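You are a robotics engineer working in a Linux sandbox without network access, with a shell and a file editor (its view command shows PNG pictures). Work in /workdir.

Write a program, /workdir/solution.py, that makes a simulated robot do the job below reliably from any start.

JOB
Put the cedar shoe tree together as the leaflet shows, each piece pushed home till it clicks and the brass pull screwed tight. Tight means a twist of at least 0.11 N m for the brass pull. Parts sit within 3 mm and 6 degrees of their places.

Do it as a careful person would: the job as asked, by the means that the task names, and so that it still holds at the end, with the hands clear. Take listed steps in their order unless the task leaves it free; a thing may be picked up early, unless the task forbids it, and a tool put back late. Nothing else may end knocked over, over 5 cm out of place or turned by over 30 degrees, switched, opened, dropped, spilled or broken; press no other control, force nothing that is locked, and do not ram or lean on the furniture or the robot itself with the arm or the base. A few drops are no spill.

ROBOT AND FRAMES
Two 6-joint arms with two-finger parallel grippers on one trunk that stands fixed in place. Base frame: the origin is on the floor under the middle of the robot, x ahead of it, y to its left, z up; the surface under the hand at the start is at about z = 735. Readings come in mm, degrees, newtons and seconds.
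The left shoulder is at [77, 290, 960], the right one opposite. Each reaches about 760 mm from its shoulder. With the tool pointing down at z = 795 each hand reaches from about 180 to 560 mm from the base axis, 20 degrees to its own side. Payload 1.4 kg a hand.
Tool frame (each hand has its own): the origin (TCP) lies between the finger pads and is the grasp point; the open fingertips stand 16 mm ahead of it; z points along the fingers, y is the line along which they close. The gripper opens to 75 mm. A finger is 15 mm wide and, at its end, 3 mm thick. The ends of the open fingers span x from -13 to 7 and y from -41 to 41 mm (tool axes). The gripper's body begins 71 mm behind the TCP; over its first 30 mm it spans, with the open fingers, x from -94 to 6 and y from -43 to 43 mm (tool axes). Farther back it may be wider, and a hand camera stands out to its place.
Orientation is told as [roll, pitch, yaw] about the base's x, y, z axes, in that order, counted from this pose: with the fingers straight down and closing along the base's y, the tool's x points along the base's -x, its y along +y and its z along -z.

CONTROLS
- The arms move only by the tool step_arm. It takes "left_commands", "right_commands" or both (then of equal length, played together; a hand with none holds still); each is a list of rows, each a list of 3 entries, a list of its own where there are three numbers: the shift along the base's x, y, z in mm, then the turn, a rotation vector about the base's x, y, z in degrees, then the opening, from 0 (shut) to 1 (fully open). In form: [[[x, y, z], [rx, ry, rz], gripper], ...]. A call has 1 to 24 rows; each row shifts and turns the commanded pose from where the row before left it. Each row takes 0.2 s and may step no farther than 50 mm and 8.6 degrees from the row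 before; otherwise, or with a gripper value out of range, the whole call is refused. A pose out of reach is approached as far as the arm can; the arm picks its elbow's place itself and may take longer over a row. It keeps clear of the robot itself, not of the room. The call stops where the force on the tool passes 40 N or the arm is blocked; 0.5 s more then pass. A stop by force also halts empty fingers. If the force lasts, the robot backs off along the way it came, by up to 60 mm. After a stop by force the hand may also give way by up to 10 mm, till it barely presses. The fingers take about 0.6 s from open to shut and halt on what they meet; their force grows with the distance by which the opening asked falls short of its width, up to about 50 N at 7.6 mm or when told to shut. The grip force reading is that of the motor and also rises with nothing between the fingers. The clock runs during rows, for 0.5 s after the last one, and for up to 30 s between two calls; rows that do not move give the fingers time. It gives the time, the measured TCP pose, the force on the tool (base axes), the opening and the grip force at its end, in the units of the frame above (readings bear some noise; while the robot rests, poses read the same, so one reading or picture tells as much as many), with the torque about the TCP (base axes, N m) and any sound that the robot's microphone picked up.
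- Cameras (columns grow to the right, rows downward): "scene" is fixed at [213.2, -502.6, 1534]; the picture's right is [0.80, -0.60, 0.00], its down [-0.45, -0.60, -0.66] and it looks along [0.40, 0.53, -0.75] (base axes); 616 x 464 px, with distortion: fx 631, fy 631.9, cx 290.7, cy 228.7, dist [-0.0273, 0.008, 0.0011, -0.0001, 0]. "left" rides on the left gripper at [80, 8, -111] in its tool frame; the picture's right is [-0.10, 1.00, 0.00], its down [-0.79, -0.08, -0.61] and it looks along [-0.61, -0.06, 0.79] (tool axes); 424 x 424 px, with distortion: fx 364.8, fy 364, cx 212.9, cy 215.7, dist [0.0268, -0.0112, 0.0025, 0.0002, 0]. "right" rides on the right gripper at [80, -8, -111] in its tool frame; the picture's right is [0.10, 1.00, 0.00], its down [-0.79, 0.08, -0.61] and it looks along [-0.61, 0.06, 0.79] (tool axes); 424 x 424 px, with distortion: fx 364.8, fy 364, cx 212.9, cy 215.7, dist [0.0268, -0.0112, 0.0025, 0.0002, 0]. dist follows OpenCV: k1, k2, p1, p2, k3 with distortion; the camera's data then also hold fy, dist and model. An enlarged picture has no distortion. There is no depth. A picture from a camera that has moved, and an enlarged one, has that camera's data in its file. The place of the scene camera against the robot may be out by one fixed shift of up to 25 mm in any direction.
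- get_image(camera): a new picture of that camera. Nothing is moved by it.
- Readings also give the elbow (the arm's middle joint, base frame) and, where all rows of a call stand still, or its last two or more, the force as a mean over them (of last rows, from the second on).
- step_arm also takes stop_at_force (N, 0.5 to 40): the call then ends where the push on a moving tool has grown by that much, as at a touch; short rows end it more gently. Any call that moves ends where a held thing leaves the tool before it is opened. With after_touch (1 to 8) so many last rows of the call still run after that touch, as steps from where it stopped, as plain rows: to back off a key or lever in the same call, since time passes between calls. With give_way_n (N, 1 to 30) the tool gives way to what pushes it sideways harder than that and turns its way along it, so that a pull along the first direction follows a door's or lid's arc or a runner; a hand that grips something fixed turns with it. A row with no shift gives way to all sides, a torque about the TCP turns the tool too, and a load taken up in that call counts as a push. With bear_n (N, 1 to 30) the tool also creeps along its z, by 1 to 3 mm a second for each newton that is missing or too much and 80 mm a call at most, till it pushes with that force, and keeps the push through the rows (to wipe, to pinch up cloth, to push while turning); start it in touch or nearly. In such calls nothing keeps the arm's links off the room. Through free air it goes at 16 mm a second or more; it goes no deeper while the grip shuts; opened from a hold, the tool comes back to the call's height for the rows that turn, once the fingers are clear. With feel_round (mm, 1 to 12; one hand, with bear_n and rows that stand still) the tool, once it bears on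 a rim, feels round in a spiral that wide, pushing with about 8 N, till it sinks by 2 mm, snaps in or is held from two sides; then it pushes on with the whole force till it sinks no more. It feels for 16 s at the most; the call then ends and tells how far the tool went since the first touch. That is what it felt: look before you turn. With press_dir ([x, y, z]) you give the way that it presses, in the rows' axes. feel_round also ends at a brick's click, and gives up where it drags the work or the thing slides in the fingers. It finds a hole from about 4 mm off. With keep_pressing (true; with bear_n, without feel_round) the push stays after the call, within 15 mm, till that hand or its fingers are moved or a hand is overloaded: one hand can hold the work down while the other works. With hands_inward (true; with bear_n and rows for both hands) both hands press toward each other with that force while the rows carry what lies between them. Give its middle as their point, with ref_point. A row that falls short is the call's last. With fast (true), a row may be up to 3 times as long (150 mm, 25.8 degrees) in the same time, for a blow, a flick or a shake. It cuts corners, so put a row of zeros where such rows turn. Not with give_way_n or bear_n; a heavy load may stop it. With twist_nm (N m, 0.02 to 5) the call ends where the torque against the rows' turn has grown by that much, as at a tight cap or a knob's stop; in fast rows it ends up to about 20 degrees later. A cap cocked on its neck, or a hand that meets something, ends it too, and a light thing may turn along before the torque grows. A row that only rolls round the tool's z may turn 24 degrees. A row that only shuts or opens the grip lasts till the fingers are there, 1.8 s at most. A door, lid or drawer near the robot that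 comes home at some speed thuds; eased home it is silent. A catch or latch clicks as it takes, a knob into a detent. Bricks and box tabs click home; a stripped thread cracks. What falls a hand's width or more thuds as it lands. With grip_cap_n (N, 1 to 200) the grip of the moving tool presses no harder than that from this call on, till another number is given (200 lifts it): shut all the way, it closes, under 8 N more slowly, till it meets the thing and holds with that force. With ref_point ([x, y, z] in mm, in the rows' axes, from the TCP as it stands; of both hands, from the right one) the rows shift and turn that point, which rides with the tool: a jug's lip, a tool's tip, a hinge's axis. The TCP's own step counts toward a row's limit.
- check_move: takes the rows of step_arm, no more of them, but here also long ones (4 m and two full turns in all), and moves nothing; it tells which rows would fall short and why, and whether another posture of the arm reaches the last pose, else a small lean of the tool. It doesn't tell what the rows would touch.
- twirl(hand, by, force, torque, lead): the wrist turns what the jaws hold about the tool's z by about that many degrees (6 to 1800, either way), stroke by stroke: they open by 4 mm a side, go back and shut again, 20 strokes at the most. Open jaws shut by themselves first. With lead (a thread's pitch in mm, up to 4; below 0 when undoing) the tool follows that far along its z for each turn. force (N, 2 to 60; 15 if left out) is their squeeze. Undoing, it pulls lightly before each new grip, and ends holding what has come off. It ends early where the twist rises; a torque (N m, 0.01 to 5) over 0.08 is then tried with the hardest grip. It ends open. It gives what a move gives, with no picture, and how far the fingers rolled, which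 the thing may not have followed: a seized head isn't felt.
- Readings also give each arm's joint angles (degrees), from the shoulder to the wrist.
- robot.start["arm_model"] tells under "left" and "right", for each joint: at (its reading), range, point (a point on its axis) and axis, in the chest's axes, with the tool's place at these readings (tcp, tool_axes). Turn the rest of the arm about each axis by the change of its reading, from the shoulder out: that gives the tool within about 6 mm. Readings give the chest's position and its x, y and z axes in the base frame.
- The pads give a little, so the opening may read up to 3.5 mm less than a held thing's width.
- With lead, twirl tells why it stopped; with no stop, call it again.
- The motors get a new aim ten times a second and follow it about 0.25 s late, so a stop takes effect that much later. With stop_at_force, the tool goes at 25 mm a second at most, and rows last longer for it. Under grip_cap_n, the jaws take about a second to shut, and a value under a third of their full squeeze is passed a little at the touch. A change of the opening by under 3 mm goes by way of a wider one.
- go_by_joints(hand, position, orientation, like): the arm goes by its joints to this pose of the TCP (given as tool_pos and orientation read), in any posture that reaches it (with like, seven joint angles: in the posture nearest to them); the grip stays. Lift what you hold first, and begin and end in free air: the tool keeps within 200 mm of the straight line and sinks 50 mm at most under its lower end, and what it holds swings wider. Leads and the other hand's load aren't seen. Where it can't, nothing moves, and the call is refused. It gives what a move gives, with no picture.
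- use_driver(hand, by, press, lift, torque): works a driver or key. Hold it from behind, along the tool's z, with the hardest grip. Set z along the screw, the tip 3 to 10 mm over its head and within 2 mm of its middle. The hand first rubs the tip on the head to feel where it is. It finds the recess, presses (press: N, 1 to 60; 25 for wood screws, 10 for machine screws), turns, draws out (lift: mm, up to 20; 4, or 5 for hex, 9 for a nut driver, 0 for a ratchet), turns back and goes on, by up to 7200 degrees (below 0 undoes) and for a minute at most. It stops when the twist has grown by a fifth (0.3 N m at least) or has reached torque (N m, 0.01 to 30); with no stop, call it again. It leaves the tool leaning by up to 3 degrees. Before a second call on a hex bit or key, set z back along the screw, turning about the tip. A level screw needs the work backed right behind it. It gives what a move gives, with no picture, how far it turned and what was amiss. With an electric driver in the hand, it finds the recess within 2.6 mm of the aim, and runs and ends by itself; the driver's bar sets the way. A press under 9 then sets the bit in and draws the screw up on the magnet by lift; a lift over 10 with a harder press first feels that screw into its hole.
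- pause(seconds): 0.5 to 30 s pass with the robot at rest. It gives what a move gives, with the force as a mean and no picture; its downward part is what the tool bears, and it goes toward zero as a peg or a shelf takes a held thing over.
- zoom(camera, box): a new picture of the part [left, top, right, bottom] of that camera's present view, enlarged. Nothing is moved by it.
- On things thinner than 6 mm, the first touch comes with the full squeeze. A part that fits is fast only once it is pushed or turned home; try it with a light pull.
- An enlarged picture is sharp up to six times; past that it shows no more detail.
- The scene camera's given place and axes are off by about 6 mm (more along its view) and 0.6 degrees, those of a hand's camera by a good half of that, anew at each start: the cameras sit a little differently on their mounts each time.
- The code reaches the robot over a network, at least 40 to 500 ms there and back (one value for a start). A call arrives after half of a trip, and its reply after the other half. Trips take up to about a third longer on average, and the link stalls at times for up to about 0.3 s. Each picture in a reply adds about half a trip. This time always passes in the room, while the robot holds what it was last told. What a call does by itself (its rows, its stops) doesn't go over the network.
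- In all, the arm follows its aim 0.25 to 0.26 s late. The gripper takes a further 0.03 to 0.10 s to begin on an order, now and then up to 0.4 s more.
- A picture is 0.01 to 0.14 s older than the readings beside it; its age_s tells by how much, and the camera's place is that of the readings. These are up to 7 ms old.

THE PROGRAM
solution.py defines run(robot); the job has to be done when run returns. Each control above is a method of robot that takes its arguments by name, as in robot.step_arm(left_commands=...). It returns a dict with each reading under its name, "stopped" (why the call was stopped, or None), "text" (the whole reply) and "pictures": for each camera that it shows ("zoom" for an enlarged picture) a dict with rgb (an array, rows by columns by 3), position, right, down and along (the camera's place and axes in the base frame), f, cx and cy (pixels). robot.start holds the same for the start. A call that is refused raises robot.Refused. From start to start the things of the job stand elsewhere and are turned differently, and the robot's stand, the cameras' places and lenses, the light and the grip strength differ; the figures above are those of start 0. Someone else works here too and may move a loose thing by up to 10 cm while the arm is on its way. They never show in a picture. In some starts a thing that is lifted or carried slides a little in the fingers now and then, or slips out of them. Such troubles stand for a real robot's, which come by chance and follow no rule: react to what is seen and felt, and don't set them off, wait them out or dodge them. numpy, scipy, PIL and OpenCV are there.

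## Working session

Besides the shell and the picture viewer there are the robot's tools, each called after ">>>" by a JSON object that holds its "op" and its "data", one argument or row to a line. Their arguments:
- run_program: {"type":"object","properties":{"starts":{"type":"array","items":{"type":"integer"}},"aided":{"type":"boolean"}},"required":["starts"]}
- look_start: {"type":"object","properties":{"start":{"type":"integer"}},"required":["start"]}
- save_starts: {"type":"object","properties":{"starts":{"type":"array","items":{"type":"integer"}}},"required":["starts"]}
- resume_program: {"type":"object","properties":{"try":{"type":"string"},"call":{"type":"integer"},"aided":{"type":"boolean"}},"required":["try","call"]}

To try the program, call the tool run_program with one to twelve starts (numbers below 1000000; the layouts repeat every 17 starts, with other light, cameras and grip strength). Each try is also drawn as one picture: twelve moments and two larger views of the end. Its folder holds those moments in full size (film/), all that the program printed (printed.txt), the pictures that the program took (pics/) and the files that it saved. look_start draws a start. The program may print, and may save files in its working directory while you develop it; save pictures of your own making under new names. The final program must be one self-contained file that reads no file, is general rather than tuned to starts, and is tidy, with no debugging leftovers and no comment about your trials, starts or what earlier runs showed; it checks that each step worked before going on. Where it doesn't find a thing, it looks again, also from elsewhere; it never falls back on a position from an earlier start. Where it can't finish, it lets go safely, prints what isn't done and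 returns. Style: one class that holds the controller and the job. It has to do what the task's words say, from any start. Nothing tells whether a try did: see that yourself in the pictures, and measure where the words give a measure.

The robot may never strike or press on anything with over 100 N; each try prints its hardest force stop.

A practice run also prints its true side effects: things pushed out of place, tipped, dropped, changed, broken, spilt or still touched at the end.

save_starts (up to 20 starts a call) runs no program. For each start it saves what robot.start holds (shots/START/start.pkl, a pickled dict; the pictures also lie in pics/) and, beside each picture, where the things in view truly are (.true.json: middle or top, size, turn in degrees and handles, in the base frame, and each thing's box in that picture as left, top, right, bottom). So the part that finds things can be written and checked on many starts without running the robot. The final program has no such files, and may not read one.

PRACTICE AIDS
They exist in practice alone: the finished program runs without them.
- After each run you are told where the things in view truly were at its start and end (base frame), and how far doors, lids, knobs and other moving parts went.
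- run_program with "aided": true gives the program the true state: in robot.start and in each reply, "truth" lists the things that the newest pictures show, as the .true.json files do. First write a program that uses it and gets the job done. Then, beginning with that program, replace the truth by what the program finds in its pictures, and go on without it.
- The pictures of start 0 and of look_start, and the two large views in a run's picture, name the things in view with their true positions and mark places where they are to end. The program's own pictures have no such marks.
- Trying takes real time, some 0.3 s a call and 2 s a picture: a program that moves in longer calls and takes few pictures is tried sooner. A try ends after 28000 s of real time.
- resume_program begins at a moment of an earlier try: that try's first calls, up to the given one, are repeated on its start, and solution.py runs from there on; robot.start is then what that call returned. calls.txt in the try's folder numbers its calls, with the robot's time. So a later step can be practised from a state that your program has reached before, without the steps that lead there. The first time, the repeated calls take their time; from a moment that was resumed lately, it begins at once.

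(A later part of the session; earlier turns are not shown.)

>>> {"op": "run_program", "data": {
  "starts": [0,1,3,4,5,6,7,8,9,10,11,12],
  "aided": true
}}

```text
start 0: the program ran to its end; ended at 828 s after 464 calls; force stops 0; side effects: none; picture: runs/025_start0/film.png
truly, at the start (base frame, mm): cedar toe block middle [549.0, -99.0, 761.0], turned -168.0 degrees; cedar side wing middle [471.0, -115.0, 759.0], turned -71.0 degrees; brass tube middle [393.0, 44.0, 753.0], turned 148.0 degrees; brass tube middle [427.0, 23.0, 753.0], turned 148.0 degrees; cedar heel block middle [561.0, 118.0, 760.0], turned -3.0 degrees; brass pull middle [377.0, -89.0, 749.0], turned -12.0 degrees; tube rest middle [410.0, 33.0, 744.0], turned -122.0 degrees; pivot pin middle [430.0, 278.0, 759.0], turned 180.0 degrees; last pin middle [430.0, 330.0, 773.0], turned 180.0 degrees; pin block middle [430.0, 330.0, 749.0], turned -90.0 degrees; knurled nut middle [505.0, 325.0, 744.0], turned 180.0 degrees; tie bar middle [567.0, 325.0, 740.0], turned -88.0 degrees
truly, at the end (base frame, mm): cedar toe block middle [302.0, -142.0, 761.0], turned -12.0 degrees; cedar side wing middle [263.0, -129.0, 760.0], turned -12.0 degrees; brass tube middle [307.0, -47.0, 749.0], turned 170.0 degrees; brass tube middle [307.0, -47.0, 771.0], turned 170.0 degrees; cedar heel block middle [315.0, 17.0, 760.0], turned 172.0 degrees; brass pull middle [314.0, 10.0, 800.0], turned 41.0 degrees; tube rest middle [404.0, 36.0, 744.0], turned -122.0 degrees
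oe block: True q=[0.78, 0.78] shown=0.18 n=235 [-0.7  0.8  0.3 -0.   0.  -0.3] vs truth [9.1 3.1 0. ] 
[443] track left brass pull: True q=[0.96] shown=0.55 n=63 [-0.2 -1.  -0.1  0.  -0.   0.1] 
[443] pull height 1.0
[444] swing 50 50 h 9.0 -> 50 twist 0.01 
[445] gap left 0 -> 23.8 force 17.9
  [446] step_arm: stopped in row 18 (left hand): the torque grew by the amount asked; the commanded pose is now the measured one stopped in row 18 (left hand): the torque grew by the amount asked; the commanded pose is now the measured one
[446] swing 50 -120 h 9.0 -> -72 twist 0.0 stopped in row 18 (left hand): the torque grew by the amount asked; the commanded pose is now the measured one
[447] gap left 35 -> 34.7 force 0.1
[448] swing -72 50 h 9.0 -> 50 twist 0.03 
[449] track left toe block: True q=[0.81, 0.8] shown=0.19 n=237 [-0.3  0.9  0.  -0.1 -0.   1. ] vs truth [6.7 2.4 0. ] 
[449] track left brass pull: True q=[0.98] shown=0.55 n=63 [-1.8 -1.2 -0.2  0.   0.   0.1] 
[449] pull height 0.6
[450] swing 50 50 h 9.0 -> 50 twist -0.01 
[451] gap left 0 -> 23.4 force 50.2
[452] swing 50 47 h 9.0 -> 48 twist 0.16 
[453] swing 47 44 h 9.0 -> 45 twist 0.15 
[454] swing 44 41 h 9.0 -> 42 twist 0.18 
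[455] swing 41 38 h 9.0 -> 40 twist 0.15 
[456] swing 38 35 h 9.0 -> 37 twist 0.15 
[457] swing 35 32 h 9.0 -> 35 twist 0.27 
[458] swing 32 29 h 9.0 -> 33 twist 0.43 
[459] gap left 40 -> 40.3 force 0.1
[460] move left to [311.2   9.3 870.6] miss [ 3.4 -3.8  1.5 -0.1 -0.6  0.2]
[461] move left to [292.2  -7.1 906.6] miss [ 1.  -1.7  0.   0.1  0.   0.1]
[462] track left toe block: True q=[0.83, 0.97] shown=0.31 n=324 [ 2.6 -0.7  4.6  0.  -0.3 -5.1] vs truth [3.8 3.1 0. ] 
[462] track left brass pull: True q=[0.96] shown=0.53 n=58 [ 5.9 -2.9 -0.1 -0.1 -0.1 -0.4] 
[462] pull height -0.7
[463] move right to [ 299.  -178.7  816.2] miss [23.  14.1 15.4  4.6 -5.   0.5]
[464] move right to [ 298.6 -300.   940.9] miss [22.4 16.2 13.2 -3.3 -4.6  3.2]
[464] RECOVER
Traceback (most recent call last):
  File "solution.py", line 1414, in run
    try: experiment(job)
         ~~~~~~~~~~^^^^^
  File "solution.py", line 1444, in experiment
    j.run()
    ~~~~~^^
  File "solution.py", line 1319, in run
    self.recover()
    ~~~~~~~~~~~~^^
  File "solution.py", line 1428, in recover
    if s.robot.last['t'] > 620 or s.mishaps > 4: raise ValueError('dev limit')
                                                 ^^^^^^^^^^^^^^^^^^^^^^^^^^^^^
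ValueError: dev limit
[464] CHECKPOINT end t 827.9

start 1: the program ran to its end; ended at 695 s after 379 calls; force stops 0; side effects: none; picture: runs/025_start1/film.png
truly, at the start (base frame, mm): cedar toe block middle [549.0, -149.0, 761.0], turned -168.0 degrees; cedar side wing middle [458.0, -49.0, 759.0], turned -23.0 degrees; brass tube middle [347.0, -9.0, 753.0], turned 175.0 degrees; brass tube middle [387.0, -12.0, 753.0], turned 175.0 degrees; cedar heel block middle [467.0, 130.0, 760.0], turned -11.0 degrees; brass pull middle [566.0, -312.0, 749.0], turned -77.0 degrees; pivot pin middle [430.0, 228.0, 759.0], turned 180.0 degrees; tube rest middle [367.0, -11.0, 744.0], turned -95.0 degrees; last pin middle [430.0, 280.0, 773.0], turned 180.0 degrees; pin block middle [430.0, 280.0, 749.0], turned -90.0 degrees; pivot pin middle [430.0, 332.0, 759.0], turned 180.0 degrees; height ring middle [505.0, 335.0, 741.0], turned 180.0 degrees; tie bar middle [567.0, 275.0, 740.0], turned -88.0 degrees
truly, at the end (base frame, mm): cedar toe block middle [277.0, -136.0, 761.0], turned 14.0 degrees; cedar side wing middle [235.0, -135.0, 759.0], turned -36.0 degrees; brass tube middle [255.0, -44.0, 771.0], turned 8.0 degrees; brass tube middle [255.0, -44.0, 749.0], turned -173.0 degrees; cedar heel block middle [243.0, 20.0, 760.0], turned 178.0 degrees; brass pull middle [245.0, 13.0, 800.0], turned 24.0 degrees; tube rest middle [366.0, -11.0, 744.0], turned -95.0 degrees; pin block middle [430.0, 280.0, 749.0], turned -90.0 degrees; pivot pin middle [430.0, 332.0, 759.0], turned 180.0 degrees
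 n=265 [-0.3 -1.6  0.3 -0.1  0.   0.5] vs truth [13.7  5.6  0. ] 
[357] track left brass pull: True q=[0.94] shown=0.54 n=62 [-2.9 -1.9 -0.1 -0.  -0.   0.1] 
[357] pull height -0.5
[358] swing 50 50 h 9.0 -> 50 twist 0.0 
[359] gap left 0 -> 23.8 force 17.4
  [360] step_arm: stopped in row 7 (left hand): the torque grew by the amount asked; the commanded pose is now the measured one stopped in row 7 (left hand): the torque grew by the amount asked; the commanded pose is now the measured one
[360] swing 50 -100 h 9.0 -> 1 twist -0.03 stopped in row 7 (left hand): the torque grew by the amount asked; the commanded pose is now the measured one
[361] gap left 35 -> 34.7 force 0.1
[362] swing 0 50 h 9.0 -> 50 twist 0.01 
[363] track left toe block: True q=[0.95] shown=0.32 n=388 [-0.5  1.8  0.3  0.2 -0.   0.8] vs truth [12.7  5.8  0. ] 
[363] track left brass pull: True q=[0.94] shown=0.54 n=62 [-2.3 -1.7 -0.1 -0.   0.  -0.1] 
[363] pull height -0.3
[364] swing 50 50 h 9.0 -> 50 twist -0.02 
[365] gap left 0 -> 23.4 force 41.5
[366] swing 50 47 h 9.0 -> 48 twist 0.13 
[367] swing 47 44 h 9.0 -> 45 twist 0.14 
[368] swing 44 41 h 9.0 -> 43 twist 0.16 
[369] swing 41 38 h 9.0 -> 39 twist 0.2 
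[370] swing 38 35 h 9.0 -> 37 twist 0.19 
[371] swing 35 32 h 9.0 -> 33 twist 0.19 
[372] swing 32 29 h 9.0 -> 32 twist 0.32 
[373] swing 29 26 h 9.0 -> 29 twist 0.35 
[374] gap left 40 -> 40.3 force 0.0
[375] move left to [244.8  12.5 871.6] miss [ 0.7 -0.6  1.5 -0.3 -0.4  0.1]
[376] move left to [222.4   1.  907.7] miss [-2.2 -2.   2.6 -0.3 -0.1 -0. ]
[377] track left toe block: True q=[0.73, 0.92] shown=0.52 n=461 [ 2.   4.4  3.1 -0.   0.1 -4.4] vs truth [15.7  5.1  0. ] 
[377] track left brass pull: True q=[1.0] shown=0.52 n=55 [ 9.7 -0.9  0.  -0.  -0.1 -0.5] 
[377] pull height -0.1
[378] move right to [ 277.9 -176.1  816.2] miss [16.5 15.4 14.6  4.3 -3.3 -0.1]
[379] move right to [ 298.6 -300.   940.9] miss [17.1 15.7 14.  -3.1 -4.6  1.9]
[379] RECOVER
Traceback (most recent call last):
  File "solution.py", line 1414, in run
    try: experiment(job)
         ~~~~~~~~~~^^^^^
  File "solution.py", line 1444, in experiment
    j.run()
    ~~~~~^^
  File "solution.py", line 1319, in run
    self.recover()
    ~~~~~~~~~~~~^^
  File "solution.py", line 1428, in recover
    if s.robot.last['t'] > 620 or s.mishaps > 4: raise ValueError('dev limit')
                                                 ^^^^^^^^^^^^^^^^^^^^^^^^^^^^^
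ValueError: dev limit
[379] CHECKPOINT end t 694.5

start 3: the program ran to its end; ended at 836 s after 576 calls; force stops 0; side effects: wt toe is still touched; wt knob is still touched; picture: runs/025_start3/film.png
truly, at the start (base frame, mm): cedar toe block middle [549.0, -49.0, 761.0], turned -168.0 degrees; cedar side wing middle [513.0, -188.0, 759.0], turned -40.0 degrees; brass tube middle [379.0, 108.0, 753.0], turned -154.0 degrees; brass tube middle [415.0, 125.0, 753.0], turned -154.0 degrees; cedar heel block middle [521.0, 112.0, 760.0], turned 4.0 degrees; brass pull middle [392.0, -120.0, 749.0], turned 135.0 degrees; tube rest middle [398.0, 117.0, 744.0], turned -64.0 degrees; pivot pin middle [430.0, 328.0, 759.0], turned 180.0 degrees; last pin middle [430.0, 380.0, 773.0], turned 180.0 degrees; pin block middle [430.0, 380.0, 749.0], turned -90.0 degrees; pivot pin middle [430.0, 432.0, 759.0], turned 180.0 degrees; knurled nut middle [505.0, 375.0, 744.0], turned 180.0 degrees; tie bar middle [567.0, 375.0, 740.0], turned -88.0 degrees; height ring middle [505.0, 435.0, 741.0], turned 180.0 degrees
truly, at the end (base frame, mm): cedar toe block middle [310.0, -179.0, 761.0], turned -55.0 degrees; cedar side wing middle [269.0, -170.0, 759.0], turned -46.0 degrees; brass tube middle [305.0, -84.0, 771.0], turned -3.0 degrees; brass tube middle [305.0, -84.0, 749.0], turned 177.0 degrees; cedar heel block middle [305.0, -19.0, 760.0], turned -174.0 degrees; brass pull middle [306.0, -25.0, 811.0], turned -165.0 degrees; tube rest middle [395.0, 116.0, 744.0], turned -64.0 degrees; pivot pin middle [430.0, 328.0, 759.0], turned 180.0 degrees; shoe tree leaflet middle [711.0, -20.0, 868.0], turned -89.0 degrees; last pin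 middle [430.0, 380.0, 773.0], turned 180.0 degrees; pin block middle [430.0, 380.0, 749.0], turned -90.0 degrees
   0.  -0.   0.1 -0. ] 
[565] track left toe block: True q=[0.88] shown=0.16 n=213 [-0.2  0.4 -0.4  0.   0.   0. ] vs truth [-1.   4.2  0. ] 
[568] move left to [300.8 -26.7 835.2] miss [-1.   0.4 -0.9 -0.   0.  -0. ]
[569] track left brass pull held: True q=[1.0] shown=0.36 n=41 [ 0. -0.  0. -0. -0. -0.] 
[569] track left toe block: True q=[0.85, 0.85] shown=0.17 n=218 [ 0.1 -0.1  0.2  0.  -0.   0. ] vs truth [-1.   4.2  0. ] 
[572] move left to [300.7 -26.7 825.2] miss [ 0.6 -1.1  0.2 -0.1 -0.1 -0. ]
[573] track left brass pull held: True q=[1.0] shown=0.35 n=40 [-0.  -0.   0.  -0.   0.1  0. ] 
[573] track left toe block: True q=[0.85] shown=0.17 n=214 [-0.3  0.1  0.2  0.   0.   0. ] vs truth [-1.   4.2  0. ] 
[574] move left to [300.7 -26.7 822.7] miss [ 0.2 -0.3 -0.  -0.2 -0.   0. ]
[575] move left to [300.7 -26.7 812.2] miss [ 0.2 -0.2  9.9 -0.2 -0.1  0.1]
[576] track left brass pull held: True q=[0.98] shown=0.36 n=41 [ 0. -0. -0.  0.  0. -0.] 
[576] track left toe block: True q=[0.85, 0.85] shown=0.16 n=213 [-0.3  0.3 -0.4  0.   0.   0.1] vs truth [-0.9  4.2  0. ] 
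Trouble with the brass pull: the brass pull does not go onto its stud.
[576] RECOVER
Traceback (most recent call last):
  File "solution.py", line 1303, in attempt
    step()
    ~~~~^^
  File "solution.py", line 1228, in fit_pull
    self.start_pull(first, last)
    ~~~~~~~~~~~~~~~^^^^^^^^^^^^^
  File "solution.py", line 1210, in start_pull
    raise Trouble("the brass pull does not go onto its stud")
RuntimeError: the brass pull does not go onto its stud

During handling of the above exception, another exception occurred:

Traceback (most recent call last):
  File "solution.py", line 1414, in run
    try: experiment(job)
         ~~~~~~~~~~^^^^^
  File "solution.py", line 1444, in experiment
    j.run()
    ~~~~~^^
  File "solution.py", line 1317, in run
    while steps and self.attempt(*steps[0]):
                    ~~~~~~~~~~~~^^^^^^^^^^^
  File "solution.py", line 1425, in attempt
    s.flush(); s.point(part.name.replace(' ', '_')); return super().attempt(part, step)
                                                            ~~~~~~~~~~~~~~~^^^^^^^^^^^^
  File "solution.py", line 1307, in attempt
    self.recover()
    ~~~~~~~~~~~~^^
  File "solution.py", line 1428, in recover
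    if s.robot.last['t'] > 620 or s.mishaps > 4: raise ValueError('dev limit')
                                                 ^^^^^^^^^^^^^^^^^^^^^^^^^^^^^
ValueError: dev limit
[576] CHECKPOINT end t 835.5

start 4: the program ran to its end; ended at 774 s after 463 calls; force stops 0; side effects: none; picture: runs/025_start4/film.png
truly, at the start (base frame, mm): cedar toe block middle [549.0, -99.0, 761.0], turned -168.0 degrees; cedar side wing middle [452.0, -161.0, 759.0], turned -59.0 degrees; brass tube middle [525.0, 75.0, 753.0], turned 173.0 degrees; brass tube middle [565.0, 70.0, 753.0], turned 173.0 degrees; cedar heel block middle [444.0, 153.0, 760.0], turned -12.0 degrees; brass pull middle [631.0, -109.0, 749.0], turned 40.0 degrees; pivot pin middle [430.0, 382.0, 759.0], turned 180.0 degrees; pin block middle [430.0, 330.0, 749.0], turned -90.0 degrees; pivot pin middle [430.0, 278.0, 759.0], turned 180.0 degrees; height ring middle [505.0, 385.0, 741.0], turned 180.0 degrees; knurled nut middle [505.0, 325.0, 744.0], turned 180.0 degrees; tube rest middle [545.0, 72.0, 744.0], turned -97.0 degrees; clamp arm middle [498.0, 696.0, 748.0], turned -93.0 degrees; tie bar middle [567.0, 325.0, 740.0], turned -88.0 degrees
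truly, at the end (base frame, mm): cedar toe block middle [316.0, -144.0, 761.0], turned -9.0 degrees; cedar side wing middle [276.0, -132.0, 760.0], turned -8.0 degrees; brass tube middle [318.0, -49.0, 749.0], turned 172.0 degrees; brass tube middle [318.0, -49.0, 771.0], turned 172.0 degrees; cedar heel block middle [323.0, 16.0, 760.0], turned 174.0 degrees; brass pull middle [322.0, 8.0, 800.0], turned 133.0 degrees; tube rest middle [543.0, 73.0, 744.0], turned -97.0 degrees; pin block middle [430.0, 330.0, 749.0], turned -90.0 degrees; knurled nut middle [505.0, 325.0, 744.0], turned 180.0 degrees
=[0.82, 0.82] shown=0.19 n=246 [ 0.1 -0.2 -0.2  0.   0.  -0.3] vs truth [-8.4 -0.1  0. ] 
[442] track left brass pull: True q=[0.96] shown=0.56 n=64 [-0.6 -1.2 -0.   0.   0.   0.2] 
[442] pull height 1.0
[443] swing 50 50 h 9.0 -> 50 twist 0.01 
[444] gap left 0 -> 23.9 force 16.3
  [445] step_arm: stopped in row 17 (left hand): the torque grew by the amount asked; the commanded pose is now the measured one stopped in row 17 (left hand): the torque grew by the amount asked; the commanded pose is now the measured one
[445] swing 50 -120 h 9.0 -> -72 twist -0.1 stopped in row 17 (left hand): the torque grew by the amount asked; the commanded pose is now the measured one
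[446] gap left 35 -> 35.0 force 0.0
[447] swing -72 50 h 9.0 -> 50 twist -0.01 
[448] track left toe block: True q=[0.85, 0.85] shown=0.20 n=253 [-1.5  1.9 -0.3 -0.1  0.1  1.8] vs truth [-10.5  -0.5   0. ] 
[448] track left brass pull: True q=[0.98] shown=0.58 n=66 [-2.7 -0.9 -0.1 -0.  -0.  -0. ] 
[448] pull height 0.9
[449] swing 50 50 h 9.0 -> 50 twist 0.05 
[450] gap left 0 -> 23.6 force 41.6
[451] swing 50 47 h 9.0 -> 48 twist 0.12 
[452] swing 47 44 h 9.0 -> 45 twist 0.14 
[453] swing 44 41 h 9.0 -> 43 twist 0.21 
[454] swing 41 38 h 9.0 -> 40 twist 0.19 
[455] swing 38 35 h 9.0 -> 37 twist 0.21 
[456] swing 35 32 h 9.0 -> 35 twist 0.28 
[457] swing 32 29 h 9.0 -> 32 twist 0.32 
[458] gap left 40 -> 39.5 force 0.0
[459] move left to [303.1   3.1 872.4] miss [ 1.4 -3.8  1.4 -0.  -0.4 -0.1]
[460] move left to [281.9 -13.2 908.2] miss [ 0.7 -2.4  1.9  0.1 -0.3  0.1]
[461] track left toe block: True q=[0.77, 0.97] shown=0.32 n=329 [ 1.9 -0.2  4.2 -0.1 -0.2 -5.6] vs truth [-11.3  -1.1   0. ] 
[461] track left brass pull: True q=[1.0] shown=0.54 n=59 [ 8.1 -2.6 -0.  -0.1 -0.1 -0.5] 
[461] pull height -0.5
[462] move right to [ 298.1 -183.8  816.4] miss [19.6 13.6 15.3  4.6 -4.1  0.3]
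[463] move right to [ 298.6 -300.   940.9] miss [18.6 13.  14.2 -3.3 -4.7  2.2]
[463] RECOVER
Traceback (most recent call last):
  File "solution.py", line 1414, in run
    try: experiment(job)
         ~~~~~~~~~~^^^^^
  File "solution.py", line 1444, in experiment
    j.run()
    ~~~~~^^
  File "solution.py", line 1319, in run
    self.recover()
    ~~~~~~~~~~~~^^
  File "solution.py", line 1428, in recover
    if s.robot.last['t'] > 620 or s.mishaps > 4: raise ValueError('dev limit')
                                                 ^^^^^^^^^^^^^^^^^^^^^^^^^^^^^
ValueError: dev limit
[463] CHECKPOINT end t 774.1

start 5: the program ran to its end; ended at 489 s after 302 calls; force stops 0; side effects: none; picture: runs/025_start5/film.png
truly, at the start (base frame, mm): cedar toe block middle [549.0, -149.0, 761.0], turned -168.0 degrees; cedar side wing middle [474.0, -129.0, 759.0], turned -44.0 degrees; brass tube middle [373.0, -9.0, 753.0], turned -147.0 degrees; brass tube middle [407.0, 13.0, 753.0], turned -147.0 degrees; cedar heel block middle [516.0, 119.0, 760.0], turned 22.0 degrees; brass pull middle [450.0, -330.0, 749.0], turned -148.0 degrees; pivot pin middle [430.0, 228.0, 759.0], turned 180.0 degrees; tube rest middle [391.0, 3.0, 744.0], turned -57.0 degrees; last pin middle [430.0, 280.0, 773.0], turned 180.0 degrees; pin block middle [430.0, 280.0, 749.0], turned -90.0 degrees; pivot pin middle [430.0, 332.0, 759.0], turned 180.0 degrees; knurled nut middle [505.0, 275.0, 744.0], turned 180.0 degrees; height ring middle [505.0, 335.0, 741.0], turned 180.0 degrees; tie bar middle [567.0, 275.0, 740.0], turned -88.0 degrees
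truly, at the end (base frame, mm): cedar toe block middle [326.0, -158.0, 761.0], turned 119.0 degrees; cedar side wing middle [284.0, -162.0, 759.0], turned -13.0 degrees; brass tube middle [291.0, -70.0, 771.0], turned -165.0 degrees; brass tube middle [291.0, -70.0, 749.0], turned -165.0 degrees; cedar heel block middle [515.0, 118.0, 760.0], turned 22.0 degrees; brass pull middle [450.0, -330.0, 749.0], turned -148.0 degrees; last pin middle [430.0, 280.0, 773.0], turned 180.0 degrees; pivot pin middle [430.0, 228.0, 759.0], turned 180.0 degrees; pivot pin middle [430.0, 332.0, 759.0], turned 180.0 degrees; pin block middle [430.0, 280.0, 749.0], turned -90.0 degrees; knurled nut middle [505.0, 275.0, 744.0], turned 180.0 degrees; height ring middle [505.0, 335.0, 741.0], turned 180.0 degrees; tie bar middle [567.0, 275.0, 740.0], turned -88.0 degrees; tube rest middle [392.0, 2.0, 744.0], turned -56.0 degrees
94.8 1009.6] miss [ 0.3 -0.3  1.  -0.1 -0.1 -0.2]
[290] track right heel block: None q=[0.0] shown=0.00 n=0  
[291] move left to [ 352.5  214.  1000.3] miss [ 0.4  1.6 -0.7 -0.1 -0.1 -0.1]
[292] track left heel block: True q=[0.96] shown=0.97 n=111 [ 0.1 -0.7 -0.8 -0.1  0.   0.1] vs truth [4.1 7.  0. ] 
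[293] move right to [ 288.1 -138.2  971.7] miss [-0.2  0.7 -0.4  0.   0.   0.1]
[294] track right heel block: True q=[0.93] shown=0.97 n=89 [-0.2 -0.4 -0.3 -0.   0.  -0. ] vs truth [4.1 7.  0. ] 
[295] move right to [ 298.6 -300.   940.9] miss [ 0.1 -1.4 -0.9 -0.1  0.2  0.1]
[296] move left to [279.3 124.5 972.5] miss [-2.1 -1.3  2.2 -0.1 -0.3  0.1]
[297] track left heel block: True q=[0.97] shown=0.58 n=69 [ 0.8  0.4  0.5  0.1 -0.1 -0.1] vs truth [4.1 7.  0. ] 
[298] move left to [298.6 300.  940.9] miss [ 1.2  1.4 -2.1 -0.   0.4  0.1]
[299] move right to [ 293.9 -300.   959.9] miss [-0.1  1.1  1.6  0.3 -0.1 -0.1]
[300] track right heel block: None q=[0.0] shown=0.00 n=0  
[301] move left to [341.1 271.1 974.1] miss [ 0.3 -0.7 -0.4 -0.1  0.1 -0.1]
[302] track left heel block: True q=[0.98] shown=0.62 n=70 [ 0.7 -2.5 -1.7 -0.3  0.  -0.1] vs truth [4.1 6.9 0. ] 
Trouble with the heel block: the toe block is not to be found.
[302] RECOVER
Traceback (most recent call last):
  File "solution.py", line 1302, in attempt
    self.survey([self.toe, part])
    ~~~~~~~~~~~^^^^^^^^^^^^^^^^^^
  File "solution.py", line 851, in survey
    raise Trouble(f"the {thing.name} is not to be found")
RuntimeError: the toe block is not to be found

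During handling of the above exception, another exception occurred:

Traceback (most recent call last):
  File "solution.py", line 1414, in run
    try: experiment(job)
         ~~~~~~~~~~^^^^^
  File "solution.py", line 1444, in experiment
    j.run()
    ~~~~~^^
  File "solution.py", line 1317, in run
    while steps and self.attempt(*steps[0]):
                    ~~~~~~~~~~~~^^^^^^^^^^^
  File "solution.py", line 1425, in attempt
    s.flush(); s.point(part.name.replace(' ', '_')); return super().attempt(part, step)
                                                            ~~~~~~~~~~~~~~~^^^^^^^^^^^^
  File "solution.py", line 1307, in attempt
    self.recover()
    ~~~~~~~~~~~~^^
  File "solution.py", line 1428, in recover
    if s.robot.last['t'] > 620 or s.mishaps > 4: raise ValueError('dev limit')
                                                 ^^^^^^^^^^^^^^^^^^^^^^^^^^^^^
ValueError: dev limit
[302] CHECKPOINT end t 488.4

start 6: the program ran to its end; ended at 645 s after 398 calls; force stops 0; side effects: none; picture: runs/025_start6/film.png
truly, at the start (base frame, mm): cedar toe block middle [499.0, -49.0, 761.0], turned -168.0 degrees; cedar side wing middle [484.0, -184.0, 759.0], turned -12.0 degrees; brass tube middle [361.0, 142.0, 753.0], turned 142.0 degrees; brass tube middle [392.0, 117.0, 753.0], turned 142.0 degrees; cedar heel block middle [517.0, 211.0, 760.0], turned 32.0 degrees; brass pull middle [580.0, 14.0, 749.0], turned 82.0 degrees; pivot pin middle [380.0, 328.0, 759.0], turned 180.0 degrees; tube rest middle [377.0, 129.0, 744.0], turned -128.0 degrees; last pin middle [380.0, 380.0, 773.0], turned 180.0 degrees; pin block middle [380.0, 380.0, 749.0], turned -90.0 degrees; knurled nut middle [455.0, 375.0,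 744.0], turned 180.0 degrees; tie bar middle [517.0, 375.0, 740.0], turned -88.0 degrees; height ring middle [455.0, 435.0, 741.0], turned 180.0 degrees
truly, at the end (base frame, mm): cedar toe block middle [304.0, -198.0, 761.0], turned 133.0 degrees; cedar side wing middle [263.0, -188.0, 759.0], turned -94.0 degrees; brass tube middle [360.0, 142.0, 753.0], turned 142.0 degrees; brass tube middle [437.0, 63.0, 740.0], turned 142.0 degrees; cedar heel block middle [517.0, 211.0, 760.0], turned 32.0 degrees; brass pull middle [580.0, 14.0, 749.0], turned 82.0 degrees; tube rest middle [377.0, 130.0, 744.0], turned -128.0 degrees; pivot pin middle [380.0, 328.0, 759.0], turned 180.0 degrees; shoe tree leaflet middle [738.0, -13.0, 868.0], turned -91.0 degrees; knurled nut middle [455.0, 375.0, 744.0], turned 180.0 degrees; tie bar middle [517.0, 375.0, 740.0], turned -88.0 degrees; last pin middle [380.0, 380.0, 773.0], turned 180.0 degrees; pin block middle [380.0, 380.0, 749.0], turned -90.0 degrees; pivot pin middle [380.0, 432.0, 759.0], turned 180.0 degrees
ops so far: 1 
[395] move left to [279.3 124.6 972.5] miss [  5.7 -17.2   2.5  -1.8  -3.4  -0.5]
[396] track left toe block: True q=[0.97] shown=0.55 n=108 [ 1.  -2.   0.7 -0.1 -0.1 -0.1] vs truth [6.6 7.2 0. ] 
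[396] detect left first tube: True (array([427.8,  79.6, 753. ]), -126) 
[396] track left second tube: True q=[0.88] shown=1.00 n=140 [-0.2  0.1  0.7 -0.   0.1  0.1] 
  [397] step_arm: stops so far: 1 
[397] move left to [468.  136.1 840.8] miss [  4.  -16.2   2.1  -3.7   1.6  -0.7]
[398] track left toe block: True q=[0.97] shown=0.61 n=103 [-0.9 -0.9 -0.1 -0.  -0.  -0.1] vs truth [6.6 7.4 0. ] 
[398] track left first tube: False q=[0.0, 0.33] shown=1.00 n=143  
[398] detect left first tube: False  
[398] track left second tube: True q=[0.94] shown=0.56 n=99 [-0.5 -1.3  0.6 -0.1 -0.   0.2] 
Trouble with the first tube: the first tube could not be kept in sight.
[398] RECOVER
Traceback (most recent call last):
  File "solution.py", line 1303, in attempt
    step()
    ~~~~^^
  File "solution.py", line 1140, in fit_from_behind
    self.pick(arm, thing)
    ~~~~~~~~~^^^^^^^^^^^^
  File "solution.py", line 1431, in pick
    s.say('PICK', arm.name, thing.name); return super().pick(arm, thing, grip)
                                                ~~~~~~~~~~~~^^^^^^^^^^^^^^^^^^
  File "solution.py", line 902, in pick
    grasp = self.close_in(arm, thing, grip)
  File "solution.py", line 897, in close_in
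    raise Trouble(f"the {thing.name} could not be kept in sight")
RuntimeError: the first tube could not be kept in sight

During handling of the above exception, another exception occurred:

Traceback (most recent call last):
  File "solution.py", line 1414, in run
    try: experiment(job)
         ~~~~~~~~~~^^^^^
  File "solution.py", line 1444, in experiment
    j.run()
    ~~~~~^^
  File "solution.py", line 1317, in run
    while steps and self.attempt(*steps[0]):
                    ~~~~~~~~~~~~^^^^^^^^^^^
  File "solution.py", line 1425, in attempt
    s.flush(); s.point(part.name.replace(' ', '_')); return super().attempt(part, step)
                                                            ~~~~~~~~~~~~~~~^^^^^^^^^^^^
  File "solution.py", line 1307, in attempt
    self.recover()
    ~~~~~~~~~~~~^^
  File "solution.py", line 1428, in recover
    if s.robot.last['t'] > 620 or s.mishaps > 4: raise ValueError('dev limit')
                                                 ^^^^^^^^^^^^^^^^^^^^^^^^^^^^^
ValueError: dev limit
[398] CHECKPOINT end t 645.0

start 7: the program ran to its end; ended at 242 s after 166 calls; force stops 2, the hardest at 40 N; side effects: wt toe on the floor; picture: runs/025_start7/film.png
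truly, at the start (base frame, mm): cedar toe block middle [599.0, -149.0, 761.0], turned -168.0 degrees; cedar side wing middle [504.0, -201.0, 759.0], turned -12.0 degrees; brass tube middle [398.0, -2.0, 753.0], turned 174.0 degrees; brass tube middle [437.0, -6.0, 753.0], turned 174.0 degrees; cedar heel block middle [488.0, 148.0, 760.0], turned -15.0 degrees; brass pull middle [532.0, -291.0, 749.0], turned -12.0 degrees; pivot pin middle [480.0, 228.0, 759.0], turned 180.0 degrees; tube rest middle [418.0, -4.0, 744.0], turned -96.0 degrees; last pin middle [480.0, 280.0, 773.0], turned 180.0 degrees; pin block middle [480.0, 280.0, 749.0], turned -90.0 degrees; pivot pin middle [480.0, 332.0, 759.0], turned 180.0 degrees; knurled nut middle [555.0, 275.0, 744.0], turned 180.0 degrees; height ring middle [555.0, 335.0, 741.0], turned 180.0 degrees; tie bar middle [617.0, 275.0, 740.0], turned -88.0 degrees
truly, at the end (base frame, mm): cedar side wing middle [502.0, -202.0, 759.0], turned -11.0 degrees; brass tube middle [398.0, -2.0, 753.0], turned 174.0 degrees; brass tube middle [437.0, -6.0, 753.0], turned 174.0 degrees; cedar heel block middle [488.0, 148.0, 760.0], turned -15.0 degrees; brass pull middle [532.0, -291.0, 749.0], turned -12.0 degrees; last pin middle [480.0, 280.0, 773.0], turned 180.0 degrees; pivot pin middle [480.0, 228.0, 759.0], turned 180.0 degrees; pivot pin middle [480.0, 332.0, 759.0], turned 180.0 degrees; pin block middle [480.0, 280.0, 749.0], turned -90.0 degrees; knurled nut middle [555.0, 275.0, 744.0], turned 180.0 degrees; height ring middle [555.0, 335.0, 741.0], turned 180.0 degrees; tie bar middle [617.0, 275.0, 740.0], turned -88.0 degrees; tube rest middle [418.0, -4.0, 744.0], turned -96.0 degrees
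to [279.3 124.6 972.5] miss [ 0.8 -0.6  0.7  0.  -0.3  0.2]
[161] track left side wing: True q=[0.95] shown=1.00 n=57 [ 1.6  1.2  2.3  0.  -0.3  0.1] vs truth [-19.6  -5.3   0. ] 
[161] track left heel block: True q=[0.97] shown=0.81 n=106 [-0.4 -0.9  0.4  0.  -0.  -0.1] vs truth [-6.7 -4.6  0. ] 
[161] track left first tube: True q=[0.94] shown=1.00 n=91 [-0.  -0.2 -0.   0.   0.  -0.1] 
[161] track left second tube: True q=[0.95] shown=1.00 n=95 [ 0.1  0.5 -0.1 -0.  -0.  -0.1] 
  [162] step_arm: stops so far: 2, the hardest at 40 N 
[162] move left to [298.6 300.  940.9] miss [-0.4 -0.   0.8  0.1  0.1 -0.3]
  [163] step_arm: stops so far: 2, the hardest at 40 N 
[163] move right to [ 293.9 -300.   959.9] miss [-6.6  9.4 -8.5 -0.4  0.2 -0.6]
[164] track right side wing: True q=[1.0] shown=0.66 n=77 [ 0.9 -1.2 -0.7 -0.1  0.  -0.2] vs truth [-19.7  -5.7   0. ] 
  [165] step_arm: stops so far: 2, the hardest at 40 N 
[165] move left to [341.1 271.2 974.1] miss [ 0.7 -0.1 -0.8 -0.1 -0.2  0.1]
[166] track left side wing: None q=[0.0] shown=0.00 n=0  
[166] track left heel block: True q=[0.99] shown=0.75 n=94 [ 4.9 -0.9 -1.4 -0.2 -0.2 -0.4] vs truth [-6.5 -4.9  0. ] 
Trouble with the side wing: the toe block is not to be found.
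[166] RECOVER
Traceback (most recent call last):
  File "solution.py", line 1302, in attempt
    self.survey([self.toe, part])
    ~~~~~~~~~~~^^^^^^^^^^^^^^^^^^
  File "solution.py", line 851, in survey
    raise Trouble(f"the {thing.name} is not to be found")
RuntimeError: the toe block is not to be found

During handling of the above exception, another exception occurred:

Traceback (most recent call last):
  File "solution.py", line 1414, in run
    try: experiment(job)
         ~~~~~~~~~~^^^^^
  File "solution.py", line 1444, in experiment
    j.run()
    ~~~~~^^
  File "solution.py", line 1317, in run
    while steps and self.attempt(*steps[0]):
                    ~~~~~~~~~~~~^^^^^^^^^^^
  File "solution.py", line 1425, in attempt
    s.flush(); s.point(part.name.replace(' ', '_')); return super().attempt(part, step)
                                                            ~~~~~~~~~~~~~~~^^^^^^^^^^^^
  File "solution.py", line 1307, in attempt
    self.recover()
    ~~~~~~~~~~~~^^
  File "solution.py", line 1428, in recover
    if s.robot.last['t'] > 620 or s.mishaps > 4: raise ValueError('dev limit')
                                                 ^^^^^^^^^^^^^^^^^^^^^^^^^^^^^
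ValueError: dev limit
[166] CHECKPOINT end t 242.1

start 8: the program ran to its end; ended at 248 s after 142 calls; force stops 0; side effects: none; picture: runs/025_start8/film.png
truly, at the start (base frame, mm): cedar toe block middle [599.0, -249.0, 761.0], turned -168.0 degrees; cedar side wing middle [512.0, -284.0, 759.0], turned -27.0 degrees; brass tube middle [478.0, -103.0, 753.0], turned 163.0 degrees; brass tube middle [517.0, -115.0, 753.0], turned 163.0 degrees; cedar heel block middle [538.0, 35.0, 760.0], turned -14.0 degrees; brass pull middle [515.0, -396.0, 749.0], turned 22.0 degrees; pivot pin middle [480.0, 128.0, 759.0], turned 180.0 degrees; pin block middle [480.0, 180.0, 749.0], turned -90.0 degrees; tube rest middle [498.0, -109.0, 744.0], turned -107.0 degrees; pivot pin middle [480.0, 232.0, 759.0], turned 180.0 degrees; tie bar middle [617.0, 175.0, 740.0], turned -88.0 degrees
truly, at the end (base frame, mm): cedar toe block middle [341.0, -109.0, 761.0], turned -173.0 degrees; cedar side wing middle [247.0, -109.0, 748.0], turned -18.0 degrees; brass tube middle [478.0, -103.0, 753.0], turned 163.0 degrees; brass tube middle [517.0, -115.0, 753.0], turned 163.0 degrees; cedar heel block middle [538.0, 35.0, 760.0], turned -14.0 degrees; brass pull middle [515.0, -396.0, 749.0], turned 22.0 degrees; pivot pin middle [480.0, 232.0, 759.0], turned 180.0 degrees; last pin middle [480.0, 180.0, 773.0], turned 180.0 degrees; pin block middle [480.0, 180.0, 749.0], turned -90.0 degrees; pivot pin middle [480.0, 128.0, 759.0], turned 180.0 degrees; height ring middle [555.0, 235.0, 741.0], turned 180.0 degrees; knurled nut middle [555.0, 175.0, 744.0], turned 180.0 degrees; tube rest middle [498.0, -109.0, 744.0], turned -107.0 degrees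; tie bar middle [617.0, 175.0, 740.0], turned -88.0 degrees
  0.1  0.  -0.   0.1] 
[135] move right to [ 298.6 -300.   940.9] miss [-0.2  0.8 -1.4 -0.1  0.2  0.1]
[136] move left to [279.3 124.6 972.5] miss [ 0.8  0.1  0.6 -0.2 -0.1  0.1]
[137] track left toe block: True q=[0.97] shown=0.62 n=72 [ 1.4  0.7  2.1  0.1 -0.2 -0.1] vs truth [ 5.1 -1.5  0. ] 
[137] track left heel block: True q=[1.0] shown=0.64 n=68 [-0.3 -0.4 -0.5 -0.1 -0.1  0.2] vs truth [ 8.6 -2.   0. ] 
[137] track left first tube: True q=[1.0] shown=1.00 n=75 [ 0.1 -0.1 -0.  -0.   0.  -0.2] 
[137] track left second tube: True q=[0.99] shown=1.00 n=78 [ 0.1  0.   0.1  0.   0.  -0.2] 
[138] move left to [298.6 300.  940.9] miss [-0.5 -0.3 -0.3  0.2  0.3 -0.2]
[139] move right to [ 293.9 -300.   959.9] miss [-0.9 -0.3 -0.5  0.1 -0.4 -0. ]
[140] track right toe block: True q=[0.94] shown=0.47 n=87 [ 0.1 -2.2 -1.1 -0.2 -0.1  0.2] vs truth [ 5.  -1.7  0. ] 
[141] move left to [341.1 271.2 974.1] miss [ 0.3 -0.1  0.  -0.  -0.3 -0.1]
[142] track left toe block: None q=[0.0] shown=0.00 n=0  
[142] track left toe block: None q=[0.0] shown=0.00 n=0  
[142] track left heel block: True q=[1.0] shown=0.52 n=59 [ 1.6 -2.1 -2.2 -0.3 -0.1 -0.1] vs truth [ 8.6 -2.2  0. ] 
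Trouble with the side wing: the side wing is not to be found.
[142] RECOVER
Traceback (most recent call last):
  File "solution.py", line 1302, in attempt
    self.survey([self.toe, part])
    ~~~~~~~~~~~^^^^^^^^^^^^^^^^^^
  File "solution.py", line 851, in survey
    raise Trouble(f"the {thing.name} is not to be found")
RuntimeError: the side wing is not to be found

During handling of the above exception, another exception occurred:

Traceback (most recent call last):
  File "solution.py", line 1414, in run
    try: experiment(job)
         ~~~~~~~~~~^^^^^
  File "solution.py", line 1444, in experiment
    j.run()
    ~~~~~^^
  File "solution.py", line 1317, in run
    while steps and self.attempt(*steps[0]):
                    ~~~~~~~~~~~~^^^^^^^^^^^
  File "solution.py", line 1425, in attempt
    s.flush(); s.point(part.name.replace(' ', '_')); return super().attempt(part, step)
                                                            ~~~~~~~~~~~~~~~^^^^^^^^^^^^
  File "solution.py", line 1307, in attempt
    self.recover()
    ~~~~~~~~~~~~^^
  File "solution.py", line 1428, in recover
    if s.robot.last['t'] > 620 or s.mishaps > 4: raise ValueError('dev limit')
                                                 ^^^^^^^^^^^^^^^^^^^^^^^^^^^^^
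ValueError: dev limit
[142] CHECKPOINT end t 247.6

start 9: the program ran to its end; ended at 707 s after 388 calls; force stops 0; side effects: none; picture: runs/025_start9/film.png
truly, at the start (base frame, mm): cedar toe block middle [499.0, -99.0, 761.0], turned -168.0 degrees; cedar side wing middle [434.0, -178.0, 759.0], turned -53.0 degrees; brass tube middle [399.0, 62.0, 753.0], turned 171.0 degrees; brass tube middle [438.0, 56.0, 753.0], turned 171.0 degrees; cedar heel block middle [443.0, 183.0, 760.0], turned 26.0 degrees; brass pull middle [333.0, -120.0, 749.0], turned 51.0 degrees; pivot pin middle [380.0, 278.0, 759.0], turned 180.0 degrees; tube rest middle [419.0, 59.0, 744.0], turned -99.0 degrees; last pin middle [380.0, 330.0, 773.0], turned 180.0 degrees; pin block middle [380.0, 330.0, 749.0], turned -90.0 degrees; knurled nut middle [455.0, 325.0, 744.0], turned 180.0 degrees; tie bar middle [517.0, 325.0, 740.0], turned -88.0 degrees; height ring middle [455.0, 385.0, 741.0], turned 180.0 degrees
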